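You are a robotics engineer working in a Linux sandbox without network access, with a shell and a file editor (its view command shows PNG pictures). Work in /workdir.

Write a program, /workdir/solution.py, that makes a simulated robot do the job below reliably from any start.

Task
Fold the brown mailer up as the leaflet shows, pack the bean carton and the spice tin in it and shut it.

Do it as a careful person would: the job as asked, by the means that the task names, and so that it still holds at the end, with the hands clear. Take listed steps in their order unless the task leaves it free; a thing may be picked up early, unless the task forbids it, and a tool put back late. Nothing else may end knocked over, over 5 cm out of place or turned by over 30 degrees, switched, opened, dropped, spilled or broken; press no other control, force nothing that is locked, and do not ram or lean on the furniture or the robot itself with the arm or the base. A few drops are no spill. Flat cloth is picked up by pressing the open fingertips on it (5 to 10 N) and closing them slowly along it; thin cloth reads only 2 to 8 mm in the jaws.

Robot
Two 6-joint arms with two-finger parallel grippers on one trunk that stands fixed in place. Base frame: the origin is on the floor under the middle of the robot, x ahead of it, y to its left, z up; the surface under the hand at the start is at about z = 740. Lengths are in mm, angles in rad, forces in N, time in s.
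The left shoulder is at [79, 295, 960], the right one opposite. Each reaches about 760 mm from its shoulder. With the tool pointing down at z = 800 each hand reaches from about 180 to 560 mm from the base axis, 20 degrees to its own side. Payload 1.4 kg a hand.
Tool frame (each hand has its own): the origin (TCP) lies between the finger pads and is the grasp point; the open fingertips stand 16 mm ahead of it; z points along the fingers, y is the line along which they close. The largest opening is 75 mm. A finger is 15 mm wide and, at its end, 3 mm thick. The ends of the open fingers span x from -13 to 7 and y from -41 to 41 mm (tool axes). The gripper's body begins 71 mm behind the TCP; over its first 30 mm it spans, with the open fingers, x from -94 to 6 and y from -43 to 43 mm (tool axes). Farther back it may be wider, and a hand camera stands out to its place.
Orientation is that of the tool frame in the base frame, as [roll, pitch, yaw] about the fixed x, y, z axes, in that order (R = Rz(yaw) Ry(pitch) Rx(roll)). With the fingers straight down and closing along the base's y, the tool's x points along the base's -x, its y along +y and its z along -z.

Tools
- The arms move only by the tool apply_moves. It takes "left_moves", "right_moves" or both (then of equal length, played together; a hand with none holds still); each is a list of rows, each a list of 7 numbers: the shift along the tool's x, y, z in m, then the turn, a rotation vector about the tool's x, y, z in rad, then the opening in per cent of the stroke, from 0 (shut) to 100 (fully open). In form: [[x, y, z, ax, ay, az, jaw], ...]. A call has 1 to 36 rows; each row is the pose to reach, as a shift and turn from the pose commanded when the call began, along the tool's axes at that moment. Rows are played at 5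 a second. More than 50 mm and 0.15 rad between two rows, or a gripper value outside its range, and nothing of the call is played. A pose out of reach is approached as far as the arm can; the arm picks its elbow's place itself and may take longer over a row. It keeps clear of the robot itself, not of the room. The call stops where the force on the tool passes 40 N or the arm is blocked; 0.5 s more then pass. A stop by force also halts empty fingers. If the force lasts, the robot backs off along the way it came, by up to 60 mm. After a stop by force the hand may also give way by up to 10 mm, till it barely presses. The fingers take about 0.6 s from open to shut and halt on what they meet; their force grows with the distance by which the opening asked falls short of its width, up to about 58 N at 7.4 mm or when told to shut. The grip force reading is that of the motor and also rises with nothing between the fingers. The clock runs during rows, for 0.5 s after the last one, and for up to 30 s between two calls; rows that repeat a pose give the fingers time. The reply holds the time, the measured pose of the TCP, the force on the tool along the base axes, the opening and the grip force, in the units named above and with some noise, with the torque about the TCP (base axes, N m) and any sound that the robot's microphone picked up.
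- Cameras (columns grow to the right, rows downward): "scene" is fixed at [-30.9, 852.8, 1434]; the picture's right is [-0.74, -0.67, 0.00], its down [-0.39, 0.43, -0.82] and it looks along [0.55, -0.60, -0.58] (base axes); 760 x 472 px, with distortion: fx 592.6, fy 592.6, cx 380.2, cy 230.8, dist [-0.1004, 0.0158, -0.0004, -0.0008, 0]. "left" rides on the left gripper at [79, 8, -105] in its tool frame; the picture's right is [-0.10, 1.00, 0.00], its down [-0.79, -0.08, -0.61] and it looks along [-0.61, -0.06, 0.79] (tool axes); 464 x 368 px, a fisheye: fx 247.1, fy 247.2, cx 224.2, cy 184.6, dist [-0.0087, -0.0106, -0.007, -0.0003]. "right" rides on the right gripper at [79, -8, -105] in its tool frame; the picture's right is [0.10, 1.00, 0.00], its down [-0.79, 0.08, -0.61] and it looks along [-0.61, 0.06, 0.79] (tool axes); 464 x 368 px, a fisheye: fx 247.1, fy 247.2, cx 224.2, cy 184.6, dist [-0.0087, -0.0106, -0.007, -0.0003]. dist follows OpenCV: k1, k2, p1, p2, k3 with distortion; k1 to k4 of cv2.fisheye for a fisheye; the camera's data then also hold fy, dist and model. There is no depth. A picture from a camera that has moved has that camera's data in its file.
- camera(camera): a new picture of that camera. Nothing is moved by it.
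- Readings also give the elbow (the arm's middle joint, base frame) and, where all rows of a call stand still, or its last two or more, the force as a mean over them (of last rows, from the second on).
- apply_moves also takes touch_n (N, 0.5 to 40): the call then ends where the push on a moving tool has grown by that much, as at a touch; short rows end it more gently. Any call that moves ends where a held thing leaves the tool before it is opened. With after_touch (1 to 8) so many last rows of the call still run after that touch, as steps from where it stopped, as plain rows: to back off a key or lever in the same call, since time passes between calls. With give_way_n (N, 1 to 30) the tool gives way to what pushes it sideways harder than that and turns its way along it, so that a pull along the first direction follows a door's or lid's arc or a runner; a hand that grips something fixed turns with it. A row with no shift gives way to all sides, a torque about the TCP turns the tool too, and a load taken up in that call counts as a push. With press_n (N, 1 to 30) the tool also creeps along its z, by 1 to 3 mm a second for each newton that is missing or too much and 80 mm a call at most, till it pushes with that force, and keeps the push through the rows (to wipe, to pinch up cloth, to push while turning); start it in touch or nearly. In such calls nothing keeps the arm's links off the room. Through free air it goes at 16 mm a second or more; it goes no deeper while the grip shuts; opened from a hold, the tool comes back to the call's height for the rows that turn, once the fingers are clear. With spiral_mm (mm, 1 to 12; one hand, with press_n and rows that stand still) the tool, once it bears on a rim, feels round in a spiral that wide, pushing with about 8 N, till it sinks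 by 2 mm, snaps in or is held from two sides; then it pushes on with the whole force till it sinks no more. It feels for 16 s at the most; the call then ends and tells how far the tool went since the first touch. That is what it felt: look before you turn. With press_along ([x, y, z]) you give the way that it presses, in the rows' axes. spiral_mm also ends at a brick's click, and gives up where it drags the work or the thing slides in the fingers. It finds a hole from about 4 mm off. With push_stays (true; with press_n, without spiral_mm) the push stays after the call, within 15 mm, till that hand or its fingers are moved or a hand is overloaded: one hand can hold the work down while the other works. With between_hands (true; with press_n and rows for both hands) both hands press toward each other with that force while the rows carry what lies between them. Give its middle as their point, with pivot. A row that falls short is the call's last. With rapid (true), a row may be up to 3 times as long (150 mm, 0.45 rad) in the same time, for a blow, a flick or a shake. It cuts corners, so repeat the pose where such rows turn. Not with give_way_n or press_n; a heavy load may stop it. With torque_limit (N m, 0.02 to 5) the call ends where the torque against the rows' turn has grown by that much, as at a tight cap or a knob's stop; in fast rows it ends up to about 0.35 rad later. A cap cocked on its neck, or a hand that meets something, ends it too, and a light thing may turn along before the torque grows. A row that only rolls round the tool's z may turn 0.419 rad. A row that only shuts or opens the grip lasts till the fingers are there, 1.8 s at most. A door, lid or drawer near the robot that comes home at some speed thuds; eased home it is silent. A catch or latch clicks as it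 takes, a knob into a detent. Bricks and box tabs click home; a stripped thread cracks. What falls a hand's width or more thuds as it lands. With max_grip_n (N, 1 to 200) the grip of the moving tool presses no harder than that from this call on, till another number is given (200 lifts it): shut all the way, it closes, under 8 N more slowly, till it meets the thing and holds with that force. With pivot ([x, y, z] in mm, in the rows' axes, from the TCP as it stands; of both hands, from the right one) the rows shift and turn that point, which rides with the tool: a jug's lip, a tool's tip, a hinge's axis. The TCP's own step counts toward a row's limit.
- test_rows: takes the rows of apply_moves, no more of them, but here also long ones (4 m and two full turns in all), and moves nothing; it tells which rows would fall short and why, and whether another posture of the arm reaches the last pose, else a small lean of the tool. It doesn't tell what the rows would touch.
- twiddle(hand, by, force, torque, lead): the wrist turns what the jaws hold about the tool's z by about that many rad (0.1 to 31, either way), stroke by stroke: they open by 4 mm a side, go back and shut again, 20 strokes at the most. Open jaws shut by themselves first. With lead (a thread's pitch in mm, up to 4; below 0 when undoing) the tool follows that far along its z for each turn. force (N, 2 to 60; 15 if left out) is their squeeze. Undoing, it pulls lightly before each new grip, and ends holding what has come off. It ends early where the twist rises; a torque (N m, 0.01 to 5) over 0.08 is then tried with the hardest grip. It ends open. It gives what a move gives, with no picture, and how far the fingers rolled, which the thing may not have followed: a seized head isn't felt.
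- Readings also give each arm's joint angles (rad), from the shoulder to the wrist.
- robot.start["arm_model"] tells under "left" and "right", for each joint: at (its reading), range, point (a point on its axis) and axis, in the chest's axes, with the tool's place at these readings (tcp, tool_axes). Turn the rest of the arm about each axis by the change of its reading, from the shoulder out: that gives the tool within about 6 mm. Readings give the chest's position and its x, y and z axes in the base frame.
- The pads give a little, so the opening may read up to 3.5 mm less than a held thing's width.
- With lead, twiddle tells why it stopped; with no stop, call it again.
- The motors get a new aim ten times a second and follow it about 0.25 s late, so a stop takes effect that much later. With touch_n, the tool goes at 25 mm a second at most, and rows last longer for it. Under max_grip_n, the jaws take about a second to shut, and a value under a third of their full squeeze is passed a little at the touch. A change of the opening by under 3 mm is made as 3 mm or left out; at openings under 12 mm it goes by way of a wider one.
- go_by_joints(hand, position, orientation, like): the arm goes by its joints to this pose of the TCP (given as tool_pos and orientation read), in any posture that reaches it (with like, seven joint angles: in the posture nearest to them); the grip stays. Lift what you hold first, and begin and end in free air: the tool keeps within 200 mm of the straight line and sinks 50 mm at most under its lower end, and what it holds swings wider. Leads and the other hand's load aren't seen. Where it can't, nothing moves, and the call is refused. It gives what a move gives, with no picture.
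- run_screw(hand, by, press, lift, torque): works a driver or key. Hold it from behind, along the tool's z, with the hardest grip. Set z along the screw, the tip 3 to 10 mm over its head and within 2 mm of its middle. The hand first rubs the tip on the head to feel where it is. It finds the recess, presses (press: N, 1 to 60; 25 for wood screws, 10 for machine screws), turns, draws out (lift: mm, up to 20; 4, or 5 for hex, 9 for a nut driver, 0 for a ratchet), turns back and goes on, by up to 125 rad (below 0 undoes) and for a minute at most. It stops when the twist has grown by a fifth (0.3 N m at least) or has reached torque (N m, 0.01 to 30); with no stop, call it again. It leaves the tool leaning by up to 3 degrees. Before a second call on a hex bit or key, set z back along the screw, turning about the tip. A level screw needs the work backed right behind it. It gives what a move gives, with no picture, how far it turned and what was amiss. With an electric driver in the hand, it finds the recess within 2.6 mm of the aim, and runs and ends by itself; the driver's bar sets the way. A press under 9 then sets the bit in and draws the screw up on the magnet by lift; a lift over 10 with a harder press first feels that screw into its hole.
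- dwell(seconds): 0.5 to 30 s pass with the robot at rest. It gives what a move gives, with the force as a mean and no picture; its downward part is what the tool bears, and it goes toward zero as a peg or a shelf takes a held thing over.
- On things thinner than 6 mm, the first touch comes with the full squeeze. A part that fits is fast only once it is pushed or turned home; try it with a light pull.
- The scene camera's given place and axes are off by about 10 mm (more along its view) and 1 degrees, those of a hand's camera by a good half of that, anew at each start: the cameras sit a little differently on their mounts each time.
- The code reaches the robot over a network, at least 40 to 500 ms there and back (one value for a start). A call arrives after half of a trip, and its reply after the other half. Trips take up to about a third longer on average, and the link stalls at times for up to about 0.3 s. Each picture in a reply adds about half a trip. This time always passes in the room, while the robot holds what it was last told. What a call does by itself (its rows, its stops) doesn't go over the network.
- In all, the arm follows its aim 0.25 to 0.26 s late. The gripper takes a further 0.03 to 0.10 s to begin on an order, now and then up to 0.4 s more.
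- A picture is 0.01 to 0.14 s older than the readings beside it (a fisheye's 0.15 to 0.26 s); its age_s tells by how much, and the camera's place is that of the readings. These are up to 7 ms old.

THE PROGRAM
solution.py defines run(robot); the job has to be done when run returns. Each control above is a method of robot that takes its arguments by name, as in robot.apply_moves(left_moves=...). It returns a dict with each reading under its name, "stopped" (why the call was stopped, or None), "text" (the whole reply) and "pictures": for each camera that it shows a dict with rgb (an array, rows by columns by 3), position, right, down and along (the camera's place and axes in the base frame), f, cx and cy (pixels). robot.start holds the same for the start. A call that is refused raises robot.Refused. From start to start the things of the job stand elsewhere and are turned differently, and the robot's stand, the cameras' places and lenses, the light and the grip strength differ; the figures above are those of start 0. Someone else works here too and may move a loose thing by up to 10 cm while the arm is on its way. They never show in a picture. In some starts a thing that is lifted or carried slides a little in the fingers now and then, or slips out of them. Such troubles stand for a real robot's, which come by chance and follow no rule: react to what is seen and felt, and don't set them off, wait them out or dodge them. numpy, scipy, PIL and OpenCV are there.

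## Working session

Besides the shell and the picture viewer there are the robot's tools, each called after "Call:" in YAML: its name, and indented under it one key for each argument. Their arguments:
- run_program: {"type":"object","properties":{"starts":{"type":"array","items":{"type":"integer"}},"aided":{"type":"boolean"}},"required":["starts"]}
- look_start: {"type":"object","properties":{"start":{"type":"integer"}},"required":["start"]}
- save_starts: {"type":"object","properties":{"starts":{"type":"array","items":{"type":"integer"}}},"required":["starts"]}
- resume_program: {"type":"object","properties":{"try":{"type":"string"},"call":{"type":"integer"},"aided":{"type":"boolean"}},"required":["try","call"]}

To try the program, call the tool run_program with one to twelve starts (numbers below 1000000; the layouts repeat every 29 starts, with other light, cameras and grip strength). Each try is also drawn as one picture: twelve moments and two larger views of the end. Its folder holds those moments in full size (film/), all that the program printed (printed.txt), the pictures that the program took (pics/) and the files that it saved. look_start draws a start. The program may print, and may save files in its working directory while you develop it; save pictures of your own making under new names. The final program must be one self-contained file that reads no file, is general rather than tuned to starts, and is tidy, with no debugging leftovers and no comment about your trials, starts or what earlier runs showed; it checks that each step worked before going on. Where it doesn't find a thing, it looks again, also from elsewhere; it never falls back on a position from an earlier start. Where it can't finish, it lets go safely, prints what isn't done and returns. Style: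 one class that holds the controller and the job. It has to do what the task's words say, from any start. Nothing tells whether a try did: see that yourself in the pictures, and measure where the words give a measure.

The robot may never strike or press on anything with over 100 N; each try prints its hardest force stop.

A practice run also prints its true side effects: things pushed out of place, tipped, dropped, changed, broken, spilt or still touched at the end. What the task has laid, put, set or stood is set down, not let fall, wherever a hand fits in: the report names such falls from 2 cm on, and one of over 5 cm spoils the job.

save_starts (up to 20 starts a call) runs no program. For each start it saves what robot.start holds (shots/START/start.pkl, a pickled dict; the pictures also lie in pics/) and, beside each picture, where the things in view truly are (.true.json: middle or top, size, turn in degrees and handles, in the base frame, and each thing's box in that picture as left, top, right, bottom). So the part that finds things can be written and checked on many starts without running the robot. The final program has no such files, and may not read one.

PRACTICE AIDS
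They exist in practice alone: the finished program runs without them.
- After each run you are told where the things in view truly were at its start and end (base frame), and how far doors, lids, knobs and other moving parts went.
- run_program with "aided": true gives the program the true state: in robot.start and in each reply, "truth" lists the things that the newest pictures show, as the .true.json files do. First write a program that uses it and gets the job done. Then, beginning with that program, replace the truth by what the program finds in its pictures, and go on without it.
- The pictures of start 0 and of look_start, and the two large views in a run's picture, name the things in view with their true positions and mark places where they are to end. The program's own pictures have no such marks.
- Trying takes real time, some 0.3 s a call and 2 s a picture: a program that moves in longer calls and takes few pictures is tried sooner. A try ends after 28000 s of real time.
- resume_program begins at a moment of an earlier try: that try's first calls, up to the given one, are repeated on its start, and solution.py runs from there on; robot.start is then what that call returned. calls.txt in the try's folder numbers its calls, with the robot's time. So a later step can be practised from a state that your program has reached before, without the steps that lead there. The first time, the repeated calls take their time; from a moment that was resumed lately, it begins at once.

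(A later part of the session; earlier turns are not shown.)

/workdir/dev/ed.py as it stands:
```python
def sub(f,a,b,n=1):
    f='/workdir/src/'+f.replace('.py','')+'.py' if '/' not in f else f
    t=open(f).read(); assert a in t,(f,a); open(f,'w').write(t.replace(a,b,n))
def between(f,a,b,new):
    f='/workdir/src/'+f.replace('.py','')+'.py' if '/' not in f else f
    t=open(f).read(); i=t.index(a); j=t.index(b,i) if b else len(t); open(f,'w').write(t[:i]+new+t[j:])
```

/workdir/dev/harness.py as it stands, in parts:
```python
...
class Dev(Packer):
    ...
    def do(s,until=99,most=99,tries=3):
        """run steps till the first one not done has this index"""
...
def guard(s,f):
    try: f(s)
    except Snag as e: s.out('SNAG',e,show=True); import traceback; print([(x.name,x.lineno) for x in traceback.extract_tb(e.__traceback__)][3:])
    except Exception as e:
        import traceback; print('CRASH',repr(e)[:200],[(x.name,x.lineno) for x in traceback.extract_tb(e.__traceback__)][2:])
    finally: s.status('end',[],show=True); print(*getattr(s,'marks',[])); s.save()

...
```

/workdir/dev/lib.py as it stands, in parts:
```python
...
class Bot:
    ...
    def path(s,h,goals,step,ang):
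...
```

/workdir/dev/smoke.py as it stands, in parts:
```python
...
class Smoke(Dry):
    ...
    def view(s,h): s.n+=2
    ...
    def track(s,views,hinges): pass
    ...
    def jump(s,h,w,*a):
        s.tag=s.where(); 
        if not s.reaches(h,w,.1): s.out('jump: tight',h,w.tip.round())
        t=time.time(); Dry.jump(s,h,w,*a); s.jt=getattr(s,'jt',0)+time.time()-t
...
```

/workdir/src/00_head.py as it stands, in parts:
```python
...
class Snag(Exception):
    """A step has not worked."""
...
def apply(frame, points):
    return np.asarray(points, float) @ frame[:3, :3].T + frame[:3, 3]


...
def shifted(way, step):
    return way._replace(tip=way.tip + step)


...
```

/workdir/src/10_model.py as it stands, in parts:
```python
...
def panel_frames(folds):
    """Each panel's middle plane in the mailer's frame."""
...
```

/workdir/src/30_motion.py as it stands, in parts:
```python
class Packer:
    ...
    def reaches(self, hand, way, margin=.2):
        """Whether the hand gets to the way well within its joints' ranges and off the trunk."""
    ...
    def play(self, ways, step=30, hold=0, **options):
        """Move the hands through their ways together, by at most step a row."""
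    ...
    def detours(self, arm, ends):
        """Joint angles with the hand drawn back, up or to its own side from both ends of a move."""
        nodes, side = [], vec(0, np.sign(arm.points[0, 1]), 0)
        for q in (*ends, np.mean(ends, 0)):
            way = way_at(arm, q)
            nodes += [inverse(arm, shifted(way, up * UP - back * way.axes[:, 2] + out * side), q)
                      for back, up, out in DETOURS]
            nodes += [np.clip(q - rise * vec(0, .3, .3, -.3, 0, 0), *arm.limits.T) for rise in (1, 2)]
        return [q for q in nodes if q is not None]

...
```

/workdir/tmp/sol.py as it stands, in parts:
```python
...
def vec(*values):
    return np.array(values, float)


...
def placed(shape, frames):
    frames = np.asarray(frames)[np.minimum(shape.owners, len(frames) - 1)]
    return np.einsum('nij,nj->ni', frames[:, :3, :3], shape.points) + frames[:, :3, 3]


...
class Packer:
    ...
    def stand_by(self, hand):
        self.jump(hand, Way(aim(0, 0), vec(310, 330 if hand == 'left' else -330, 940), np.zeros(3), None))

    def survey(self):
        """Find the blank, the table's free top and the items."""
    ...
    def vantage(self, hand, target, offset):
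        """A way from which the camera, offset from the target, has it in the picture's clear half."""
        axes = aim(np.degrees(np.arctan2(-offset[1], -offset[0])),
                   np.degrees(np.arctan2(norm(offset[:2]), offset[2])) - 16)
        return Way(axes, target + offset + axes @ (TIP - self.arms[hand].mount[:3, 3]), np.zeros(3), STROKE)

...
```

```bash
cd /workdir; cat src/50_job* src/70_steps*
```

```text
    # ---- Moving the blank

    def slide(self, goal, push=7):
        """Push the blank toward the goal between two fingertips that stand in opposite notches."""
        frames, tracks, leans = self.plan_slide(self.route(self.box, goal, MAILER.points))
        ways = {}
        for hand, track, axes in zip(HANDS, tracks, leans):
            self.jump(hand, Way(axes, track[0] + 60 * UP, np.zeros(3), None))
            self.play({hand: [Way(axes, track[0] + 20 * UP, np.zeros(3), 0)]})
            if track[0, 0] > self.edge + 3:
                self.land(hand, Way(axes, track[0], np.zeros(3), 0))
            self.play({hand: [Way(axes, track[0] + UP, np.zeros(3), 0)]}, step=6)
            ways[hand] = [Way(axes, tip, push * (.7 * step / max(norm(step), 2) - UP), 0)
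                          for tip, step in zip(track[1:], np.diff(track, axis=0))]
            ways[hand][0] = ways[hand][0]._replace(force=-2 * UP)
        for first in [0, *range(1, len(frames), 3)]:
            self.play({hand: ways[hand][first:first + (3 if first else 1)] for hand in HANDS})
            for hand in HANDS:
                x, _, z = apply(self.tool_pose(hand), TIP)
                self.arms[hand].shift = self.arms[hand].shift - (z - TABLE + .4) * (x > self.edge) * UP
        self.box = frames[-1]
        for hand in HANDS:
            self.let_up(hand, 60)

    def leaning(self, hand, track):
        """Tool axes, leaning in from the hand's side, with which it can follow the track."""
        for tilt in (10, 20, 30):
            for azimuth in (55, 35, 75, 15, 95):
                axes = aim(azimuth if hand == 'right' else -azimuth, tilt)
                if all(self.reaches(hand, Way(axes, tip, 0, 0)) for tip in
                       (track[0] + 60 * UP, track[-1] + 60 * UP, track[-1], *track[::3])):
                    return axes

    # ---- Folding

    def pry(self, axes, edge, inward, hinge, push, lift, upto, follow=0):
        """Raise a panel that lies flat by the friction of a fingertip pushed against its edge."""
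        edge, inward, hinge = vec(*edge, 0), vec(*inward, 0), vec(*hinge, 0)
        before = edge - 10 * inward
        self.jump(self.worker, self.way(axes, before + 25 * UP, gap=0))
        self.land(self.worker, self.way(axes, before))
        self.work(self.way(axes, before + 1.5 * UP), self.way(axes, edge + 3 * inward + UP),
                  step=5, hold=1)
        self.work(*[self.way(axes, edge + 3 * inward - UP, share * push * inward - 3 * UP)
                    for share in (0, 0, .33, .67, 1)], hold=1)
        ways = []
        for angle in range(0, upto + 1, 2):
            swing = hinged(hinge, np.cross(UP, inward), angle)
            point = apply(swing, edge + .5 * UP)
            force = swing[:3, :3] @ (push * inward + lift * min(1, angle / 18) * UP)
            turned = spin(follow * unspin(swing[:3, :3])) @ axes
            ways.append(self.way(turned, point + 3 * inward, force))
        self.work(*ways)
        held = (self.tip(self.worker) - point) @ inward < 20
        self.work(self.way(turned, point - 8 * inward + 5 * UP),
                  self.way(turned, before + (point[2] + 5) * UP), step=20)
        return held

    def on_wall(self, end, angle, reach=58, depth=None, force=1):
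        """A way with the fingertips at the outer face of the back (end 1) or the front wall."""
        c, s = cos_sin(angle)
        outward, inward = vec(0, end * c, s), vec(0, -end * s, c)
        depth = np.interp(angle, [70, 130], [4.5, 2]) if depth is None else depth
        tip = vec(28 * (end < 0), end * 61.7, 1.5) + reach * outward - depth * inward
        if end > 0:
            axes = across(np.interp(angle, [12, 25, 50, 70, 136, 155], [62, 66, 66, 58, 44, 28]),
                          np.interp(angle, [65, 110], [22, 12]))
        else:
            axes = across(np.interp(angle, [60, 136], [-55, -46]), 15)
        load = np.interp(angle, [105, 132, 144], [300, 500, 900] if end > 0 else [300, 300, 650])
        drag = np.interp(angle, [128, OVER, 152], [0, .45, .15]) * (end > 0)
        return self.way(axes, np.maximum(tip, (-np.inf, -np.inf, 2)),
                        force * load / reach * (inward - drag * outward), 0)

    def wall_angle(self, end):
        """The angle of a wall, as told by the fingertips that press on it."""
        _, y, z = self.tip(self.worker) - vec(0, end * 61.7, 1.5)
        return np.degrees(np.arctan2(z, end * y) - np.arcsin(2 / np.hypot(y, z)))

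    def raise_wall(self, end):
        """Get behind a wall that stands off the table, and push it well past upright."""
        rest = self.folds[WALLS[end]]
        start = min(70, rest)
        behind = self.on_wall(end, max(0, start - 12), 95, 12, 0)
        self.jump(self.worker, shifted(behind, 25 * UP * (end < 0)))
        self.work(behind, self.on_wall(end, start, 58, 14, 0), step=15)
        for angles in np.array_split(np.linspace(start, OVER, 16), 4):
            self.work(*[self.on_wall(end, a, force=np.interp(a, [rest, 125], [.2, 1])) for a in angles], hold=1)

    def crease_wall(self, end, target=153):
        """Press a raised wall down to the target, so that it will spring back to upright."""
        angle = OVER
        for _ in range(8):
            short = target - self.wall_angle(end)
            if short < 1.5 or norm(self.read_force(self.worker)) > 26:
                break
            angles = angle + np.linspace(0, min(5, short + 1), 4)[1:]
            self.work(*[self.on_wall(end, a) for a in angles], hold=1)
            angle = angles[-1]
        self.folds[WALLS[end]] = min(86, .647 * (self.wall_angle(end) - 18))
        self.work(self.on_wall(end, OVER), step=6)

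    def release_wall(self, end):
        self.work(*[self.on_wall(end, a, force=np.interp(a, [90, 150], [0, .8])) for a in range(130, 80, -10)],
                  self.on_wall(end, 70, 70, 25, 0))

    def bend_front(self, target):
        """Reach under the lid and tip the floor up, so that the pinned front wall takes a set."""
        def lifting(angle, force=0):
            swing = hinged(vec(0, -61.6, 1.5), (1, 0, 0), angle)
            return self.way(across(62, 22), apply(swing, (0, 116, -2)), force * swing[:3, 2])

        self.work(*[self.way(across(lean, 22), (0, y, z)) for lean, y, z in UNDER_LID], step=15)
        for angles in np.array_split(np.arange(5, target + 1, 5), 4):
            self.work(*[lifting(a, 2) for a in angles], hold=1)
        self.work(*[lifting(a) for a in range(target, 4, -10)])

    def carry(self, goal):
        """Slide the half-folded mailer to the goal by its front wall."""
        c, s = cos_sin(self.folds['front'])
        grip, axes = vec(25, -61.6 - 42 * c, 42 * s), across(0, 15)
        self.jump(self.worker, self.way(axes, grip + 70 * UP, gap=36))
        self.work(self.way(axes, grip), hold=1)
        self.work(self.way(axes, grip, gap=0), hold=3, max_grip_n=20)
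        self.settle(self.worker)
        arm = self.arms[self.worker]
        held = inv(self.box) @ pose(arm.way.axes, arm.way.tip + arm.shift + 3 * UP)
        points = placed(MAILER, list(panel_frames(self.folds).values()))
        poses = [frame @ held for frame in self.route(self.box, goal, points)]
        ways = [Way(frame[:3, :3], frame[:3, 3], np.zeros(3), 0) for frame in poses]
        self.work(*ways, hold=2)
        self.box = goal
        self.work(ways[-1]._replace(tip=ways[-1].tip - 3 * UP, gap=36), hold=3, max_grip_n=200)
        self.let_up(self.worker, 70)

    def fold_ear(self, end, target):
        """Sweep the front (end -1) or the back ear in and past square, low over the floor."""
        axes = aim(135, 47) @ rz(106) if end > 0 else aim(160, 52) @ rz(76)

        def behind(angle):
            c, s = cos_sin(angle)
            return self.way(axes, (100 + 44 * c + 5 * s, end * (64 - 44 * s + 6 * c), 16))

        self.jump(self.worker, self.way(axes, (195, end * 114, 45), gap=0))
        self.work(self.way(axes, (180, end * 114, 15)), self.way(axes, (128, end * 114, 15)))
        self.work(*[behind(a) for a in [*range(-50, target, 20), target]], step=12, hold=1)
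        self.work(behind(110), self.way(axes, (130, end * 10, 25)), self.way(axes, (205, end * 10, 70)))

    def roll_side(self):
        """Raise a side wall, roll its inner wall over the ears and press the tabs home."""
        def finger(x, z, lean, force=(0, 0, 0), gap=0):
            return self.way(along(lean, 25), vec(x, -8, z) + ry(lean) @ (gap / 2, 0, 0), force, gap)

        def on_outer(angle):
            c, s = cos_sin(angle)
            reach, depth = np.interp(angle, [30, 70], [118, 110]), np.interp(angle, [20, 45], [12, 3])
            return finger(103.3 + reach * c + depth * s, max(3, 1.5 + reach * s - depth * c), 58,
                          2.2 * vec(-s, 0, c), np.interp(angle, [45, 90], [0, 58]))

        def on_inner(angle):
            c, s = cos_sin(angle)
            x, z = 103.3 - 42 * s + 3 * c, 69.5 + 42 * c + 3 * s
            return finger(x, z, min(58, np.degrees(np.arctan2(z - 55, 111 - x))),
                          np.interp(angle, [70, 110], [5, 3]) * vec(-c * (c > 0), 0, -s),
                          min(58, np.hypot(z - 55, 111 - x)))

        self.jump(self.worker, finger(262, 30, 45))
        self.work(finger(262, 6, 58), finger(222, 4, 58))
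        self.work(*[on_outer(a) for a in range(10, 91, 10)], step=15)
        self.work(*[on_inner(a) for a in range(10, 71, 15)], step=12)
        self.work(*[on_inner(a) for a in range(80, 111, 10)], step=12)
        self.work(finger(68, 40, 0, -3 * UP, 43), finger(76, 24, 0, -3 * UP, 36), step=8, hold=1)
        self.work(finger(76, 24, 0, gap=36)._replace(gap=0), hold=4, max_grip_n=25)
        axes, clicks = along(0, 46), self.clicks
        self.work(self.way(along(0, 25), (100, -8, 24)), hold=2)
        self.work(self.way(along(0, 25), (100, -8, 24), gap=15), hold=2, max_grip_n=200)
        self.work(self.way(axes, (100, 28, 24)), step=8)
        self.work(self.way(axes, (100, 28, 24), gap=10), hold=5)
        for z in (18, 13, 9, 5, 2, -1, -4):
            self.work(self.way(axes, (100, 28, z)), step=2, hold=1)
            if self.read_force(self.worker)[2] > (20 if self.clicks >= clicks + 2 else 33):
                break
        self.work(self.way(axes, (100, 28, 20)), self.way(axes, (100, 28, 20), gap=36), hold=2)
        self.work(self.way(along(0, 25), (100, -8, 110)))

    # ---- The steps of the leaflet

    def off(self, goal):
        """How far the mailer is from the goal, counting a degree as 3 mm."""
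        return max(norm(goal[:3, 3] - self.box[:3, 3]), 3 * abs(wrap(yaw_of(goal) - yaw_of(self.box))))

    def lay_out(self):
        """Turn the blank so that its lid points to one hand and its front wall to the other."""
        self.clear_way()
        self.slide(self.station)

    def start_lid(self):
        self.assign(HANDS[self.side > 0], self.side)
        self.pin(PIN, 0, 35, 18)
        self.pry(across(0), (0, 310.5), (0, -1), (0, 61.7), 7, 1.6, 38, .7)
        self.folds['lid'] = 6
        self.unpin()

    def start_walls(self):
        """Bend the stiff creases of both long walls for the first time."""
        self.assign(HANDS[self.side > 0], self.side)
        flat = self.folds['front'] < 10
        self.pin(PIN, 0, -74 if flat else 35, 16)
        ways = [self.way(across(lean, 22), (0, y, z), gap=0) for lean, y, z in UNDER_LID]
        self.jump(self.worker, ways[0])
        self.work(*ways, step=15)
        if flat:
            self.bend_front(55)
            self.unpin(65)
            self.help(self.way(PIN, (0, 25, 68)))
            self.pinned = self.bear_down(self.helper, self.way(PIN, (0, 35, 3)), 18)
        self.work(*[self.on_wall(1, a, force=np.interp(a, [12, 25], [0, 1]))
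                    for a in range(14, 75, 6)], hold=2)
        self.folds.update(front=18, back=32, lid=20)
        self.work(self.on_wall(1, 20, 85, force=0), self.on_wall(1, 15, 150, force=0))
        self.unpin()

    def fold_back_wall(self):
        """Bend the back wall far over; the pin makes way for the lid while the wall is held down."""
        self.assign(HANDS[self.side > 0], self.side)
        self.pin(PIN, 0, -40, 17)
        self.raise_wall(1)
        push, self.pinned = self.pinned, None
        retreat = [self.way(PIN, (0, y, z)) for y, z in ((-42, 3), (-54, 14), (-98, 14))]
        self.help(*retreat, step=12)
        self.crease_wall(1)
        self.help(*retreat[::-1], retreat[0]._replace(force=-push * UP), step=12)
        self.pinned = push
        self.release_wall(1)
        self.folds['lid'] = 0
        self.unpin(45)

    def fold_front_wall(self):
        self.assign(HANDS[self.side < 0], self.side)
        self.pin(across(0, 22), 50, 20, 16)
        self.raise_wall(-1)
        self.crease_wall(-1)
        self.release_wall(-1)
        self.unpin(20)

    def move_box(self, hand, side, goal):
        self.assign(hand, side)
        self.stand_by(self.helper)
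        self.carry(goal)

    def take_side(self, side):
        """Put the working hand over a side wall and hold the floor down with the other one."""
        self.assign(HANDS[side > 0], side)
        self.pin(along(-10, 27), -42, -8, 20)

    def fold_ears(self, side):
        self.take_side(side)
        for end, name in ((1, 'back ear'), (-1, 'front ear')):
            if self.folds[name, side] < 75:
                self.fold_ear(end, 170 if end > 0 else 155)
                self.folds[name, side] = 84
        self.unpin(20)

    def start_side_wall(self, side):
        self.take_side(side)
        self.pry(along(0, 25), (242, -8), (-1, 0), (103.3, 0), 7, 1.8, 40)
        self.folds['outer', side] = 5
        self.unpin(20)

    def fold_side_wall(self, side):
        self.take_side(side)
        clicks = self.clicks
        self.roll_side()
        self.folds.update(dict.fromkeys(side_wall(side), 90), front=89, back=89)
        self.tabs[side] += self.clicks - clicks
        self.unpin(20)

    def pack(self, item):
        if self.choose_grip(item, [item.tilt]) is None:
            around = grown(covered([self.box], [PANELS['floor'][3]]), 110)
            self.park(item, np.minimum(depth_in(around == 0) - depth_in(around), self.table + 10))
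        self.stand_by(HANDS[item.hand == 'left'])
        grip = self.pick(item, [item.tilt])
        origin, self.places[item] = self.places[item], None
        try:
            self.play({item.hand: [shifted(self.holding(item, origin, grip), 70 * UP)._replace(gap=0)]})
            self.stow(item)
        except Snag:
            if self.holds(item):
                self.settle(item.hand)
                self.let_up(item.hand, 60)
                self.jump(item.hand, shifted(self.holding(item, origin, grip), 70 * UP)._replace(gap=0), 60)
                self.set_down(item, origin, grip)
            raise
        self.places[item] = self.box @ pose(rz(item.berth[2]), (*item.berth[:2], 3))
        self.packed.add(item)

    def stand_lid_up(self):
        self.assign('left', -1)
        self.clamp_lid()
        self.bend_lid(38)
        self.unclamp_lid()

    def fold_flaps(self):
        self.assign('left', -1)
        self.clamp_lid()
        self.fold_flap(WING, 160)
        self.work(self.pinching(CLAMP, 158), step=8)
        self.work(self.pinching(CLAMP, 170)._replace(gap=0), hold=4, max_grip_n=45)
        self.folds['wing', -1] = 160
        self.unclamp_lid()
        self.assign('right')
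        self.pinned = .1
        self.fold_flap(WING, 162)
        self.leave_flap(WING)
        self.folds['wing', 1] = 100
        self.fold_flap(TUCK, 140)
        self.leave_flap(TUCK)
        self.folds['tuck'] = 78
        self.pinned = None
        self.stand_by('right')
        self.assign('left', -1)
        self.leave_flap(WING)
        self.folds['wing', -1] = 100

    def shut(self):
        self.stand_by('left')
        self.assign('right')
        self.shut_lid()
        self.folds.update(lid=88, tuck=90)

    def steps(self):
        """The steps, each with whether it is done, what does it and the hinges that it bends."""
        folds = self.folds
        wings = [('wing', side) for side in SIDES]
        sided = any(folds['outer', side] > 45 for side in SIDES)
        upright = {wall: sided or folds[wall] > (
            68 if self.off(self.station) > 100 else 84 - 4 * self.tries[f'raise the {wall} wall'])
            for wall in WALLS.values()}
        started = all(upright.values()) or (folds['front'] > 9 and folds['back'] > 19) or folds['back'] > 60
        lifted = started or self.height('tuck') > 14
        closed = folds['lid'] > 60
        steps = [
            Step('lay the blank out', lifted or self.off(self.station) < 22, self.lay_out, []),
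            Step('lift the lid', lifted, self.start_lid, ['lid']),
            Step('start the long walls', started, self.start_walls, ['front', 'back', 'lid']),
            Step('raise the back wall', upright['back'], self.fold_back_wall, ['back', 'lid']),
            Step('raise the front wall', upright['front'], self.fold_front_wall, ['front']),
            Step('turn the mailer', sided or self.off(self.bench) < 18,
                 partial(self.move_box, HANDS[self.side > 0], self.side, self.bench), [])]
        for side in SIDES:
            ears = [('front ear', side), ('back ear', side)]
            steps.append(Step(f'fold the {HANDS[side > 0]} ears in',
                              self.tabs[side] or min(map(folds.get, ears)) > 68,
                              partial(self.fold_ears, side), ears))
        for side in SIDES[::-1]:
            steps += [Step(f'lift the {HANDS[side > 0]} wall',
                           self.tabs[side] or self.height(('inner', side)) > 7,
                           partial(self.start_side_wall, side), side_wall(side)),
                      Step(f'roll the {HANDS[side > 0]} wall in', self.tabs[side] > 1,
                           partial(self.fold_side_wall, side), side_wall(side))]
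        steps.append(Step('set the box straight', closed or self.off(BENCH) < 20,
                          partial(self.move_box, 'right', 1, BENCH), []))
        steps += [Step(f'pack the {item.name}', item in self.packed, partial(self.pack, item), [])
                  for item in ITEMS]
        return steps + [
            Step('stand the lid up', folds['lid'] > 0 or folds['wing', 1] > 20, self.stand_lid_up, ['lid']),
            Step('fold the flaps of the lid', closed or min(map(folds.get, ['tuck', *wings])) > 65,
                 self.fold_flaps, ['lid', 'tuck', *wings]),
            Step('set the wings square', closed or max(map(folds.get, wings)) < 96,
                 partial(self.spread_wings, 89), wings),
            Step('shut the lid', folds['lid'] > 84, self.shut, ['lid'])]

    def attempt(self, act, *arguments):
        """Try something; if it goes wrong, say so and get the hands free."""
        try:
            act(*arguments)
        except (Snag, self.robot.Refused) as snag:
            print(f'Trouble: {snag}')
            self.withdraw()
            return False
        return True

    def advance(self, step):
        """Do the step, and look at what has come of it."""
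        self.tries[step.name] += 1
        self.attempt(step.act)
        return any(self.attempt(self.inspect, *step.hinges) for _ in range(3))

    def undone(self):
        return [step for step in self.steps() if not step.done]

    def run(self):
        if not any(self.attempt(self.survey) for _ in range(2)):
            print('Nothing is done: the blank has not been found.')
            return
        while self.undone():
            step = self.undone()[0]
            if self.tries[step.name] >= TRIES or not self.advance(step):
                print('Not done: ' + ', '.join(step.name for step in self.undone()) + '.')
                break
        for hand in HANDS:
            self.attempt(self.stand_by, hand)


def run(robot):
    Packer(robot).run()
```

```bash
cd /workdir; cat src/60_close*; cat dev/harness.py dev/data.py dev/smoke.py mk.sh
```

```text
    # ---- Packing

    def holding(self, item, place, grip):
        """The way of the open hand round the item, with its lower fingertip on the table."""
        return Way(place[:3, :3] @ grip, place[:3, 3] + abs(grip[2, 1]) * STROKE / 2 * UP, np.zeros(3), STROKE)

    def handles(self, item, place, *grips):
        """Whether the hand can take the item from the place with one of the grips."""
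        return any(all(self.reaches(item.hand, shifted(self.holding(item, place, grip), height * UP))
                       for height in (0, 70)) for grip in grips)

    def choose_grip(self, item, tilts):
        """Tool axes in the item's frame with which the hand can take it across its width, or None."""
        grips = (rz(flip) @ rx(lean) @ aim(0, tilt)
                 for lean, tilt, flip in product((0, 8, -8), tilts, (0, 180)))
        return next((grip for grip in grips if self.handles(item, self.places[item], grip)), None)

    def find(self, item):
        """Look for the item if its place is not known."""
        for hand in (item.hand, *HANDS):
            if self.places[item] is None:
                self.places[item] = self.locate(item, self.look_around(hand, SURVEY[:2] + SURVEY[-1:]))
        if self.places[item] is None:
            raise Snag(f'the {item.name} is not to be seen')

    def holds(self, item):
        return abs(self.read_gap(item.hand) - item.size[1]) < 7

    def pick(self, item, tilts):
        """Take the item with the fingers at one of the tilts; gives the grip."""
        hand = item.hand
        for _ in range(8):
            self.find(item)
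            place, grip = self.places[item], self.choose_grip(item, tilts)
            if grip is None:
                raise Snag(f'the {item.name} is out of reach')
            above = shifted(self.holding(item, place, grip), 60 * UP)
            self.jump(hand, above)
            self.play({hand: [above]}, hold=2, max_grip_n=200)
            seen = self.places[item] = self.locate(item, [self.view(hand)])
            if seen is None:
                continue
            if (seen[:3, 0] @ place[:3, 0]) < 0:
                seen = self.places[item] = nudged(seen, 0, 0, 180)
            if norm(seen[:3, 3] - place[:3, 3]) > 15 or abs(wrap(yaw_of(seen) - yaw_of(place))) > 8:
                continue
            way = self.holding(item, seen, grip)
            self.play({hand: [shifted(way, 35 * UP)]})
            self.land(hand, way)
            self.play({hand: [shifted(way, 3 * UP)]})
            self.play({hand: [shifted(way, 3 * UP)._replace(gap=0)]}, hold=4, max_grip_n=item.squeeze)
            self.play({hand: [shifted(way, 25 * UP)._replace(gap=0)]}, step=8)
            if self.holds(item):
                return grip
            self.play({hand: [shifted(way, 3 * UP), shifted(way, 60 * UP)]}, max_grip_n=200)
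        raise Snag(f'the {item.name} cannot be picked up')

    def make_sure(self, item):
        if not self.holds(item):
            self.places[item] = None
            raise Snag(f'the {item.name} has slipped from the fingers')

    def set_down(self, item, spot, grip):
        way = self.holding(item, spot, grip)
        self.play({item.hand: [shifted(way, 25 * UP)._replace(gap=0)]})
        self.make_sure(item)
        self.play({item.hand: [shifted(way, 4 * UP)._replace(gap=0)]}, step=6, hold=1)
        self.play({item.hand: [shifted(way, 4 * UP)]}, hold=3, max_grip_n=200)
        self.play({item.hand: [shifted(way, 70 * UP)]})
        self.places[item] = spot

    def stow(self, item):
        """Set the item that its hand holds down on the mailer's floor."""
        self.assign(item.hand)
        x, y, yaw = item.berth
        axes = rz(yaw) @ rx(item.lean) @ aim(0, item.tilt)
        low = 6 + item.size[1] / 2 * cos_sin(abs(item.lean))[1]
        self.jump(item.hand, self.way(axes, (np.sign(x) * 200, -30, 130)), 60)
        self.make_sure(item)
        self.view(item.hand)
        above = [self.way(axes, tip) for tip in
                 (vec(.8 * x, -36, 125), vec(.85 * x, -12, 90), vec(.95 * x, y - 10, 40))]
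        self.work(*above, self.way(axes, (x, y, low + 5)), step=15)
        self.make_sure(item)
        self.work(self.way(axes, (x, y, 10)), step=4, hold=1)
        self.work(self.way(axes, (x, y, 10), gap=item.size[1] + 8), hold=3, max_grip_n=200)
        self.work(*above[::-1], step=15)

    # ---- Shutting

    def outside(self, flap, angle, gap, push=1, off=3.5):
        """A way with the front finger's tip at the outer face of a wing or of the tuck."""
        upright = max(0, cos_sin(angle)[0])
        lean = flap.lean * push * upright
        frames = panel_frames({**self.folds, 'lid': self.folds['lid'] + lean, flap.name: angle})
        lid, frame = rx(90 + max(3, self.folds['lid']) + 9 * upright), frames[flap.name]
        return self.way(lid @ in_plane(np.interp(angle, [60, 130], flap.slants)), apply(frame, (*flap.spot, -off)) - lid[:, 2] * gap / 2,
                        flap.push * push * (frame[:3, 2] - .7 * (flap is WING) * upright * frame[:3, 0]), gap)

    def pinching(self, flap, angle):
        """A way with one fingertip on the flap, and the other one behind the lid."""
        frames = panel_frames({**self.folds, flap.name: angle})
        x, y, height = apply(inv(frames['lid']) @ frames[flap.name], (*flap.spot, 0))
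        return self.way(frames['lid'][:3, :3] @ in_plane(flap.slants[1]),
                        apply(frames['lid'], (x, y, height / 2)), gap=height + 3)

    def fold_flap(self, flap, target):
        """Sweep a flap of the lid in with one finger, then pinch it toward the lid with both."""
        clear = self.outside(flap, 0, 0, 0, 25)
        self.jump(self.worker, shifted(clear, -50 * clear.axes[:, 2]))
        self.work(clear)
        for angles in np.array_split(np.arange(0, 126, 12), 6):
            self.work(*[self.outside(flap, a, np.interp(a, [30, 80], [0, 62]), min(1, a / 18))
                        for a in angles], step=10, hold=1)
        for angle in np.linspace(130, target, 3):
            self.work(self.pinching(flap, angle), step=5, hold=2)

    def leave_flap(self, flap):
        clear = self.outside(flap, 60, 62, 0, 12)
        self.work(self.outside(flap, 125, 56, .5), hold=2, max_grip_n=200)
        self.work(self.outside(flap, 95, 62, 0), clear, step=12)
        self.work(shifted(clear, -70 * clear.axes[:, 2]))

    def on_wing(self, lid, x=74, y=203, slant=74):
        """A way with the helping hand astride the lid, or the flat wing at its own side."""
        frame = panel_frames({**self.folds, 'lid': lid})['lid']
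        axes = frame[:3, :3] if x < 100 else rx(90 + max(3, lid))
        return self.way(axes @ in_plane(-slant) @ rz(180), apply(frame, (-x, y, 0)), gap=50)

    def to_lid(self):
        return [self.on_wing(self.folds['lid'], *spot) for spot in ((180, 260, 50), (140, 230, 55), ())]

    def clamp_lid(self):
        ways = self.to_lid()
        self.jump(self.helper, ways[0])
        self.help(*ways, hold=1)
        self.help(ways[-1]._replace(gap=0), hold=3, max_grip_n=50)
        self.pinned = .1

    def unclamp_lid(self):
        ways, self.pinned = self.to_lid(), None
        self.help(ways[-1]._replace(gap=0))
        self.help(ways[-1], hold=2, max_grip_n=200)
        self.help(*ways[::-1])

    def bend_lid(self, target, rest=6):
        """Bend the clamped lid forward, bearing down through it so that the box stays."""
        def bearing(lid):
            force = rx(90 + lid) @ vec(0, -9, np.interp(lid, [rest, target], [0, 3]))
            return self.on_wing(lid)._replace(gap=0, force=self.box[:3, :3] @ force)

        self.help(*map(bearing, np.linspace(self.folds['lid'], target, 8)), step=8, hold=2)
        self.help(*map(bearing, np.linspace(target, rest, 6)), step=8)
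        self.folds['lid'] = rest

    def spreading(self, angle, back=0, push=0):
        """A way with the inner finger at the inner face of the wing's free edge."""
        frames = panel_frames({**self.folds, WING.name: angle})
        axes = aim(120, 68)
        edge = apply(frames[WING.name], (149, 188, 1.5))
        outward = unit(axes[:, 1] * axes[0, 1])
        return self.way(axes, edge + (20 - back) * axes[:, 2] + 25 * outward, push * outward, 50)

    def spread_wings(self, target):
        """Bend both wings outward at once, so that they come to rest square."""
        def both(*poses):
            ways = {}
            for hand, side in zip(HANDS, (-1, 1)):
                self.assign(hand, side)
                ways[hand] = [self.spreading(*p) for p in poses]
            return ways

        for hand, ways in both((45, 60)).items():
            self.jump(hand, ways[0])
        self.play(both((45, 60), (112, 38), (112, 0)), hold=1)
        for angle in (100, 94, target):
            self.play(both((angle, 0, .5)), step=6, hold=2)
        self.play(both((100, 0), (100, 38), (45, 60)), step=12)
        self.folds.update({('wing', side): 92 for side in SIDES})

    def cornering(self, lid, tuck, reach=36, ease=0):
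        """A way with one fingertip on the tuck and the other one on the lid's back."""
        frames = panel_frames({**self.folds, 'back': 90, 'lid': lid, 'tuck': tuck})
        axes = rx(90 + .35 * max(lid, 10)) @ in_plane(np.interp(lid, [10, 60], [45, 25]))
        front, closing = apply(frames['tuck'], (0, 249.3 + reach, -2.5)), axes[:, 1]
        gap = ease + (apply(inv(frames['lid']), front)[2] + 1.5) / (closing @ frames['lid'][:3, 2])
        return self.way(axes, front - closing * gap / 2, gap=gap)

    def on_lid(self, lid, push=2):
        """A way with the open hand's rear fingertip on the lid, near its front edge."""
        axes = rx(110) @ in_plane(25)
        frame = panel_frames({**self.folds, 'back': 90, 'lid': lid})['lid']
        return self.way(axes, apply(frame, (0, 212, -2)) + axes[:, 1] * 35, -push * UP, 70)

    def shut_lid(self):
        """Bend the tuck in between two fingertips, lead it behind the front wall, press the lid home."""
        lid, tuck = self.folds['lid'], self.folds['tuck']
        first = self.cornering(lid, tuck, ease=25)
        self.jump(self.worker, shifted(first, 25 * UP))
        self.work(first, step=15)
        for share in (.33, .67, 1):
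            self.work(self.cornering(lid + share * (30 - lid), tuck + share * (126 - tuck), ease=25 - 25 * share),
                      step=8, hold=1)
        for angle in (38, 46, 52, 58, 63, 68):
            self.work(self.cornering(angle, 126), step=8, hold=1)
        for angle in (70, 76, 82, 86, 90, 92):
            self.work(self.on_lid(angle), step=6, hold=1)
        self.work(self.on_lid(85, 0), step=4, hold=2)
        self.work(self.on_lid(60, 0), hold=5)
import sys,os,glob,pickle,inspect,copy
sys.path.insert(0,'/workdir/dev')
SRC=''.join(open(f).read()+('' if f.endswith(('30_motion.py',)) or int(os.path.basename(f)[:2])>=30 else '\n\n') for f in sorted(glob.glob('/workdir/src/[0-9]*.py')))
open('sol.py','w').write(SRC)
exec(compile(SRC,'sol.py','exec')); del run
np.set_printoptions(precision=1,suppress=True,linewidth=160)
import lib,cal,box as BX
np.set_printoptions(precision=0,suppress=True,linewidth=160)
NAMES={'front wall':'front','back wall':'back','lid':'lid','tuck flap':'tuck'}
for s_,S_ in (('right',1),('left',-1)):
    for a_,c_ in (('front ear',)*2,('back ear',)*2,('lid wing','wing'),('outer wall','outer'),('wall top','ridge'),('inner wall','inner')): NAMES[s_+' '+a_]=(c_,S_)
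SHORT={k:(k if isinstance(k,str) else {'front ear':'fear','back ear':'bear','ridge':'top'}.get(k[0],k[0])+'RL'[k[1]<0]) for k in HINGES}
def tfolds(truth): return {NAMES[n]:t['now'] for n,t in truth.items() if n in NAMES}
def tbox(truth): t=truth['brown mailer']; return flat_pose(*t['centre'][:2],t['yaw'])
class Dev(Packer):
    aided=True; verbose=False; clear=True
    def __init__(s,robot):
        Packer.__init__(s,robot); s.n=0; s.truth={}; s.boot(); s.note(robot.start)
    def boot(s): s.states={}; s.shots=[]; s.trace=open('trace.txt','w'); s.warned=set()
    def note(s,r):
        for t in r.get('truth',[]) or []: s.truth[t['name'].replace('brown mailer ','')]=t
    def snap(s):
        d={k:v for k,v in s.__dict__.items() if k not in('robot','states','shots','trace','warned','table','room','rec')}; d['reply']={k:v for k,v in s.reply.items() if k!='pictures'}
        s.states[s.n]=pickle.dumps(d)
    def save(s): s.snap(); s.states['maps']=(s.table,s.room); pickle.dump(s.states,open('states.pkl','wb')); pickle.dump(s.shots,open('shots.pkl','wb')); s.trace.flush()
    def out(s,*a,show=False):
        print(*a,file=s.trace)
        if show or s.verbose: print(*a)
    def call(s,control,**kw):
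        s.n+=1; r=Packer.call(s,control,**kw); s.note(r)
        extra=[l[:130] for l in r['text'].split('\n') if l and not l.startswith(('t:','left_','right_','chest','left joints','right joints','stops so far','hardest press','left picture','right picture','picture'))]
        if extra and control!='camera': s.out('  [%d]'%s.n,extra)
        return r
    def where(s):
        for f in inspect.stack(0)[2:]:
            if f.function not in('play','work','help','jump','land','bear_down','let_up'): return '%s:%d'%(f.function,f.lineno)
    def status(s,tag='',hands=None,show=False):
        o='[%d] %s'%(s.n,tag)
        for h in ([s.worker] if hands is None else hands): o+=' %s(%.0f %.0f %.1f) F(%.0f %.0f %.0f)'%(h[0],*s.tip(h),*(s.box[:3,:3].T@s.read_force(h)*s.mirror))+(' g%.1f/%.0f'%(s.read_gap(h),s.reply[h+'_grip_force']) if s.read_gap(h)>1 else '')
        if 'brown mailer' in s.truth:
            m=s.truth['brown mailer']; b=' | %d %d %d %d%s '%(*m['centre'],m['yaw'],' tilt %s'%m['tilt'] if m['tilt'] else ''); o+=b if show or b!=getattr(s,'lastb',0) else ' | '; s.lastb=b
            f=tfolds(s.truth); old=getattr(s,'shown',{}); o+=' '.join('%s=%.0f'%(SHORT[k],a) for k,a in f.items() if abs(a-old.get(k,0))>(1.5 if not show else -1) and (not show or abs(a)>1))
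            s.shown={k:a if abs(a-old.get(k,0))>1.5 else old.get(k,0) for k,a in f.items()}
        s.out(o,show=show)
    def check(s):
        if not(s.clear and 'brown mailer' in s.truth): return
        ang={SHORT[k]:a for k,a in tfolds(s.truth).items()}; M=tbox(s.truth)
        for h in HANDS:
            for m in BX.check(h,inv(M)@s.tool_pose(h),s.read_gap(h)/.75,ang,M,lim=5,q0=s.read_joints(h)).split(' | '):
                if m and not m.startswith(('tip','fing')) and (h,m) not in s.warned: s.warned.add((h,m)); s.out('     !',h,m)
        g=BX.gap(s.tool_pose('left'),s.tool_pose('right'))
        if -500<g<8: s.out('     ! GAP',g)
    def command(s,arm,way):
        r=Packer.command(s,arm,way); s.rec.append((HANDS[arm is s.arms['right']],arm.q.copy(),way.gap,arm.shift)); return r
    def pathcheck(s,f0,qs,M):
        import coll
        f1=tfolds(s.truth) if s.aided else s.folds; worst={}
        ang={SHORT[k]:a for k,a in f0.items()}; moving={SHORT[k] for k in f0 if abs(f0[k]-f1.get(k,0))>6}
        for n,(p,*_) in BX.PAN.items():
            if p in moving: moving.add(n)
        for i,(h,q,gap,sh) in enumerate(s.rec):
            qs[h]=q; G=inv(M)@pose(origin=sh)@forward(s.arms[h],q)
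            g=coll.gapq(qs['left'],qs['right'])
            if g<12 and g<worst.get('GAP',(99,))[0]: worst['GAP']=(g,apply(G,TIP))
            for m in BX.check(h,G,gap/.75,ang,M,lim=4,q0=q).split(' | '):
                if not m or m.startswith(('tip','fing','UNR')) or m.split()[0].split('-')[-1] in moving: continue
                k,v=m.rsplit(' ',1); k=h[0]+' '+k
                if float(v)<worst.get(k,(999,))[0]: worst[k]=(float(v),apply(G,TIP))
        worst={k:v for k,v in worst.items() if (k,round(v[0])) not in getattr(s,'said',())}; s.said=getattr(s,'said',set())|{(k,round(v[0])) for k,v in worst.items()}
        if worst: s.out('     !',' '.join('%s %.0f@%s'%(k,v,str(p.round()).replace('. ',' ').replace('  ',' ')) for k,(v,p) in worst.items()))
    def play(s,ways,**kw):
        s.snap(); s.rec=[]; f0=dict(tfolds(s.truth) if s.aided else s.folds); qs={h:s.arms[h].q for h in HANDS}
        M=tbox(s.truth) if s.aided else s.box
        try: Packer.play(s,ways,**kw)
        finally:
            if inspect.stack(0)[1].function!='land':
                s.status(s.where(),list(ways))
                if s.clear: s.pathcheck(f0,qs,M)
            s.rec=[]
    def jump(s,*a): s.snap(); s.rec=[]; Packer.jump(s,*a)
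    def land(s,h,w): Packer.land(s,h,w); s.out('   land',h,'%.1f'%s.arms[h].shift[2],s.read_force(h))
    def picture(s,c):
        s.snap(); s.n+=1; r=s.robot.camera(camera=c); s.note(r); p=r['pictures'][c]
        s.shots.append(dict(n=s.n,cam=c,pic=p,truth=copy.deepcopy(s.truth),state=s.states[s.n-1])); return p
    pic=picture
    def tpark(s,name,h,to):
        t=s.truth[name]; c=vec(*t['centre'][:2],743); rad=np.degrees(np.arctan2(c[1]-(300 if h=='left' else -300),c[0]-60))
        R=aim((t['yaw']-rad+90)%180-90+rad,15); W=lambda p,z,g=None: Way(R,vec(p[0],p[1],z),np.zeros(3),g)
        s.jump(h,W(c,800)); s.play({h:[W(c,790,75),W(c,745)]},hold=2); s.play({h:[W(c,745,0)]},hold=3,max_grip_n=12)
        s.play({h:[W(c,790),W(to,790),W(to,750)]},hold=1); s.play({h:[W(to,744)]},step=4,hold=1); s.play({h:[W(to,744,75)]},hold=2,max_grip_n=200); s.play({h:[W(to,830)]})
    def away(s,h): s.jump(h,Way(aim(20 if h=='right' else -20,0),vec(320,300 if h=='left' else -300,880),np.zeros(3),None))
    def peek(s):
        s.box=s.toff@tbox(s.truth); s.folds.update(tfolds(s.truth))
    def calibrate(s,views):
        r=Packer.calibrate(s,views)
        if s.aided: s.toff=s.box@inv(tbox(s.truth))
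        return r
    def track(s,views,hinges):
        s.shots[-1]['track']=(len(views),hinges)
        s.peek(); s.status('track',[])
    def attempt(s,act,*a):
        def wrapped(*a):
            try: act(*a)
            except Snag as e:
                import traceback; s.out('SNAG',str(e)[:90],*['%s:%d'%(x.name,x.lineno) for x in traceback.extract_tb(e.__traceback__)[1:] if x.name not in('play','work','help','send','jump')]); raise
        return Packer.attempt(s,wrapped,*a)
    def do(s,until=99,most=99,tries=3):
        """run steps till the first one not done has this index"""
        s.marks=[]
        for _ in range(most):
            todo=[(i,x) for i,x in enumerate(s.steps()) if not x.done]
            if not todo or todo[0][0]>=until: break
            i,st=todo[0]
            if s.tries[st.name]>=(5 if i in(0,12) else tries): raise Snag('again and again: '+st.name)
            s.snap(); s.out('== %d %s [%d]'%(i,st.name,s.n)); s.stage=i; s.marks.append('%d:%d'%(i,s.n))
            if not s.advance(st): raise Snag('no inspection')
def resume(robot,run,n):
    st=pickle.load(open(glob.glob('/workdir/runs/%s*/states.pkl'%run)[0],'rb')); s=Dev.__new__(Dev); s.__dict__.update(pickle.loads(st[n])); s.robot=robot; s.boot(); s.table,s.room=st['maps']; s.rec=[]; s.__dict__.setdefault('tabs',dict.fromkeys(SIDES,0)); s.__dict__.setdefault('packed',set()); s.__dict__.setdefault('tries',Counter()); return s
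def guard(s,f):
    try: f(s)
    except Snag as e: s.out('SNAG',e,show=True); import traceback; print([(x.name,x.lineno) for x in traceback.extract_tb(e.__traceback__)][3:])
    except Exception as e:
        import traceback; print('CRASH',repr(e)[:200],[(x.name,x.lineno) for x in traceback.extract_tb(e.__traceback__)][2:])
    finally: s.status('end',[],show=True); print(*getattr(s,'marks',[])); s.save()

class Dry(Dev):
    """No robot: moves are only checked."""
    aided=False; robot=SimpleNamespace(Refused=KeyboardInterrupt)
    def attempt(s,act,*a): act(*a); return True
    def call(s,c,**k): s.n+=1; return dict(stopped=None,text='')
    def snap(s): pass
    def status(s,tag='',*a,**k): s.tag=tag
    def out(s,*a,**k): print(s.tag,*a)
    def tool_pose(s,h): a=s.arms[h]; return pose(origin=a.shift)@forward(a,a.q)
    def read_force(s,h): return np.zeros(3)
    def settle(s,h): pass
    def land(s,h,w): s.play({h:[w]})
    def bear_down(s,h,w,p): s.play({h:[w]}); return p
def dry(run,n,box=None,**folds):
    st=pickle.load(open(glob.glob('/workdir/runs/%s*/states.pkl'%run)[0],'rb')); s=Dry.__new__(Dry); s.__dict__.update(pickle.loads(st[n])); s.tag=''
    s.folds.update(tfolds(s.truth)); s.box=tbox(s.truth) if box is None else flat_pose(*box)
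    for k in HINGES:
        if SHORT[k] in folds: s.folds[k]=folds[SHORT[k]]
    return s
def clearance(s,h,way,skip=('base',),parts_skip=('tip',),**ang):
    """min distance hand-panels, (value,what); None if out of reach"""
    import coll
    q=inverse(s.arms[h],way)
    if q is None: return (-99,'unreach'),None
    a={SHORT[k]:v for k,v in s.folds.items()}; a.update(ang); G=inv(s.box)@forward(s.arms[h],q); C=coll.centres(h,q)
    parts={k:(apply(G,P),r) for k,(P,r) in BX.handpts((way.gap or 0)/.75).items() if k not in parts_skip}; parts['wrist']=(apply(inv(s.box),C[6:13]),coll.SP[6:13,4]-3)
    o=[((BX.pdist(apply(inv(F),P),BX.PAN[n][3])-r).min(),k+'-'+n) for n,F in BX.panels(a).items() if n not in skip for k,(P,r) in parts.items()]
    o+=[((C[7:,0]-coll.SP[7:,4]).min()-165,'trunk'),(np.degrees(np.abs(s.arms[h].limits.T-q).min())-5,'limit')]
    o+=[((parts[k][0][:,2]-parts[k][1]).min(),k+'-table') for k in ('body','cam','wrist')]
    v=min(o); return (round(v[0]),v[1]),q
import glob,pickle
def shots(run):
    d=glob.glob('/workdir/runs/%s'%run)[0]; S=pickle.load(open(d+'/shots.pkl','rb'))
    for x in S: x['state']=pickle.loads(x['state'])
    return S
def offline(S,i=0):
    """a Dry controller with the state of shot i, and the views of all shots"""
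    import harness as H, numpy as np
    s=H.Dry.__new__(H.Dry); s.__dict__.update(S[i]['state']); s.tag=''
    for a in s.arms.values():
        if not hasattr(a,'grey'): a.grey=np.zeros(3)
        if not hasattr(a,'lens'): p=S[0]['pic']; a.offset=np.zeros(3); a.lens=np.r_[p['f'],p['cx'],p['cy'],p['dist']]
    return s
def view_of(s,x):
    import harness as H, numpy as np
    r=x['state']['reply']; h=x['cam']
    return s.develop(H.SimpleNamespace(hand=h,rgb=x['pic']['rgb'],q=np.array(r[h+'_joint angles'])[H.JOINTS],gap=r[h+'_finger_gap']))
"""dry run of the whole job: smoke.py MAP [from to] ; checks reach, limits and clearances"""
import sys,time; sys.path.insert(0,'/workdir/dev')
from harness import *
from data import *
class Smoke(Dry):
    quiet=False
    def view(s,h): s.n+=2
    def locate(s,item,views): return s.places[item]
    def holds(s,item): return True
    def track(s,views,hinges): pass
    def crease_wall(s,e,t=153): Dry.crease_wall(s,e,t); s.folds[WALLS[e]]=85
    def roll_side(s): Dry.roll_side(s); s.clicks+=2
    def start_lid(s): Dry.start_lid(s); s.folds['lid']=7
    def out(s,*a,**k):
        if not a[0].startswith('=='): print(s.tag,*a)
    def read_gap(s,h): return s.arms[h].way.gap
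    def read_joints(s,h): return s.arms[h].q-s.arms[h].bias
    def status(s,tag='',*a,**k): s.tag=tag
    def jump(s,h,w,*a):
        s.tag=s.where(); 
        if not s.reaches(h,w,.1): s.out('jump: tight',h,w.tip.round())
        t=time.time(); Dry.jump(s,h,w,*a); s.jt=getattr(s,'jt',0)+time.time()-t
    def command(s,arm,way):
        r=Dry.command(s,arm,way)
        m=np.abs(arm.limits.T-arm.q).min(0); tr=((WRIST[:,:3]-TIP)@way.axes[0]+way.tip[0]-WRIST[:,3]).min()
        k=s.where2()
        if m.min()<.1: s.tight[k,'J%d'%(m.argmin()+1)]=min(s.tight.get((k,'J%d'%(m.argmin()+1)),99),round(np.degrees(m.min())))
        if tr<174: s.tight[k,'trunk']=min(s.tight.get((k,'trunk'),999),round(tr))
        return r
    def where2(s):
        f=sys._getframe(2)
        while f.f_code.co_name in('play','work','help','jump','land','bear_down','let_up','command'): f=f.f_back
        return '%s:%d'%(f.f_code.co_name,f.f_lineno)
def make(st):
    S=shots('105_start%d'%st); s=offline(S); s.__class__=Smoke; m=pickle.load(open('/workdir/tmp/map%d.pkl'%st,'rb')); s.__dict__.update(m); s.places=dict(zip(ITEMS,m['places']))
    s.tabs=dict.fromkeys(SIDES,0); s.packed=set(); s.tries=Counter(); s.rec=[]; s.tight={}; s.clear=False; s.shots=[{}]
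    for a in s.arms.values(): a.way=a.way._replace(gap=75)
    return s
if __name__=='__main__':
  for st in sys.argv[1:]:
    if st=='c': continue
    s=make(int(st)); s.clear='c' in sys.argv
    s.choose_places()
    try: s.do()
    except Snag as e:
        import traceback; print(st,s.stage,'SNAG',e,[(x.name,x.lineno) for x in traceback.extract_tb(e.__traceback__)][2:-3])
    print(st,'calls',s.n,'jump time %.0f'%s.jt,' '.join('%s %s %d;'%(*k,v) for k,v in s.tight.items()))
#!/bin/bash
# usage: mk.sh RUN CALL  -> solution.py from tmp/job.py
cd /workdir
(echo "import sys; sys.path.insert(0,'/workdir/dev')"; echo "from harness import *"; cat tmp/job.py; echo "def run(robot): guard(resume(robot,'$1',$2),job)") > solution.py
```

```bash
cd /workdir; cat dev/ed.py; cat > tmp/e.py <<'EOF'
import sys; sys.path.insert(0,'/workdir/dev')
from ed import *
between('40_look','    def vantage(','    def track(','''    def vantage(self, hand, target, offset):
        """A way from which the camera, about the offset from the target, has it in clear view."""
        arm = self.arms[hand]
        for drop, share in product((0, 30, 60), np.linspace(0, 1, 9)):
            spot = target + offset - drop * UP
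            spot = spot + share * (vec(310, arm.points[0, 1], spot[2]) - spot)
            ray = target - spot
            axes = aim(np.degrees(np.arctan2(ray[1], ray[0])),
                       np.degrees(np.arctan2(norm(ray[:2]), -ray[2])) - 16)
            way = Way(axes, spot + axes @ (TIP - arm.mount[:3, 3]), np.zeros(3), STROKE)
            if self.reaches(hand, way, .12):
                return way
        raise Snag('there is no place to look from')

    def inspect(self, *hinges):
        """Look at the whole mailer from both sides, to see where it is and how these hinges stand."""
        points = apply(self.box, placed(MAILER, list(panel_frames(self.folds).values())))
        middle, views = (points.min(0) + points.max(0)) / 2, []
        for hand, side in zip(HANDS, SIDES):
            self.stand_by(HANDS[side > 0])
            for x, y, z in ((-170, 90, 360), (-100, 260, 375)):
                offset = vec(max(x, 250 - middle[0]), side * y, TABLE + z - middle[2])
                self.jump(hand, self.vantage(hand, middle, offset))
                self.play({hand: [shifted(self.arms[hand].way, self.arms[hand].shift)]}, hold=1)
                views.append(self.view(hand))
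        self.track(views, hinges)

''')
EOF
python3 tmp/e.py; cd tmp; time python3 ../dev/smoke.py 15 7 4 34 1 42
```

```text
def sub(f,a,b,n=1):
    f='/workdir/src/'+f.replace('.py','')+'.py' if '/' not in f else f
    t=open(f).read(); assert a in t,(f,a); open(f,'w').write(t.replace(a,b,n))
def between(f,a,b,new):
    f='/workdir/src/'+f.replace('.py','')+'.py' if '/' not in f else f
    t=open(f).read(); i=t.index(a); j=t.index(b,i) if b else len(t); open(f,'w').write(t[:i]+new+t[j:])
15 calls 648 jump time 39 stand_by:952 trunk 165; carry:1228 J4 4;
7 calls 641 jump time 40 inspect:1019 J4 4; inspect:1020 J4 5; pin:886 trunk 131;
start_walls:1526 jump: tight right [ 419. -442.  800.]
fold_ear:1250 jump: tight left [306.  99. 785.]
4 16 SNAG a pose is out of reach [('advance', 1704), ('<genexpr>', 1704), ('attempt', 129), ('inspect', 1019), ('jump', 22), ('jump', 80), ('jump', 825), ('play', 74), ('play', 716)]
4 calls 603 jump time 31 start_walls:1526 J4 4; start_walls:1527 J4 2; bend_front:1219 J4 2; raise_wall:1191 J4 2; stand_by:952 trunk 173; fold_ear:1250 trunk 172; fold_ear:1251 trunk 173; inspect:1019 J4 4; inspect:1019 trunk 132;
34 calls 643 jump time 38 raise_wall:1191 J4 5;
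1 calls 628 jump time 38 pin:886 trunk 146; carry:1228 J4 3; fold_ear:1250 trunk 165; fold_ear:1251 trunk 165; fold_ear:1252 trunk 171;
42 calls 640 jump time 27 stand_by:952 trunk 167; carry:1228 J4 5;
real	4m42.946s
user	4m7.531s
sys	0m0.337s
```

```bash
cd /workdir; cat > tmp/e.py <<'EOF'
import sys; sys.path.insert(0,'/workdir/dev')
from ed import *
sub('30_motion',"""            nodes += [np.clip(q - rise * vec(0, .3, .3, -.3, 0, 0), *arm.limits.T) for rise in (1, 2)]""",
"""            nodes += [np.clip(q - rise * vec(0, .3, .3, -.3, 0, 0), *(arm.limits + (.15, -.15)).T)
                      for rise in (1, 2)]""")
EOF
python3 tmp/e.py; cd tmp; (timeout 500 python3 ../dev/smoke.py 4 > o1.txt 2>&1 &) ; cat > /workdir/solution.py <<'EOF'
import sys; sys.path.insert(0,'/workdir/dev')
from harness import *
def job(s):
    s.survey(); s.do()
def run(robot): guard(Dev(robot), job)
EOF
sleep 60; cat o1.txt
```

```text
(no output)
```

```bash
cd /workdir/tmp; sleep 20; cat o1.txt; pgrep -af smoke
```

```text
start_walls:1527 jump: tight right [ 419. -442.  800.]
fold_ear:1251 jump: tight left [306.  99. 785.]
4 calls 683 jump time 49 start_walls:1527 J4 4; start_walls:1528 J4 2; bend_front:1220 J4 2; raise_wall:1192 J4 2; stand_by:953 trunk 173; fold_ear:1251 trunk 172; fold_ear:1252 trunk 173;
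```

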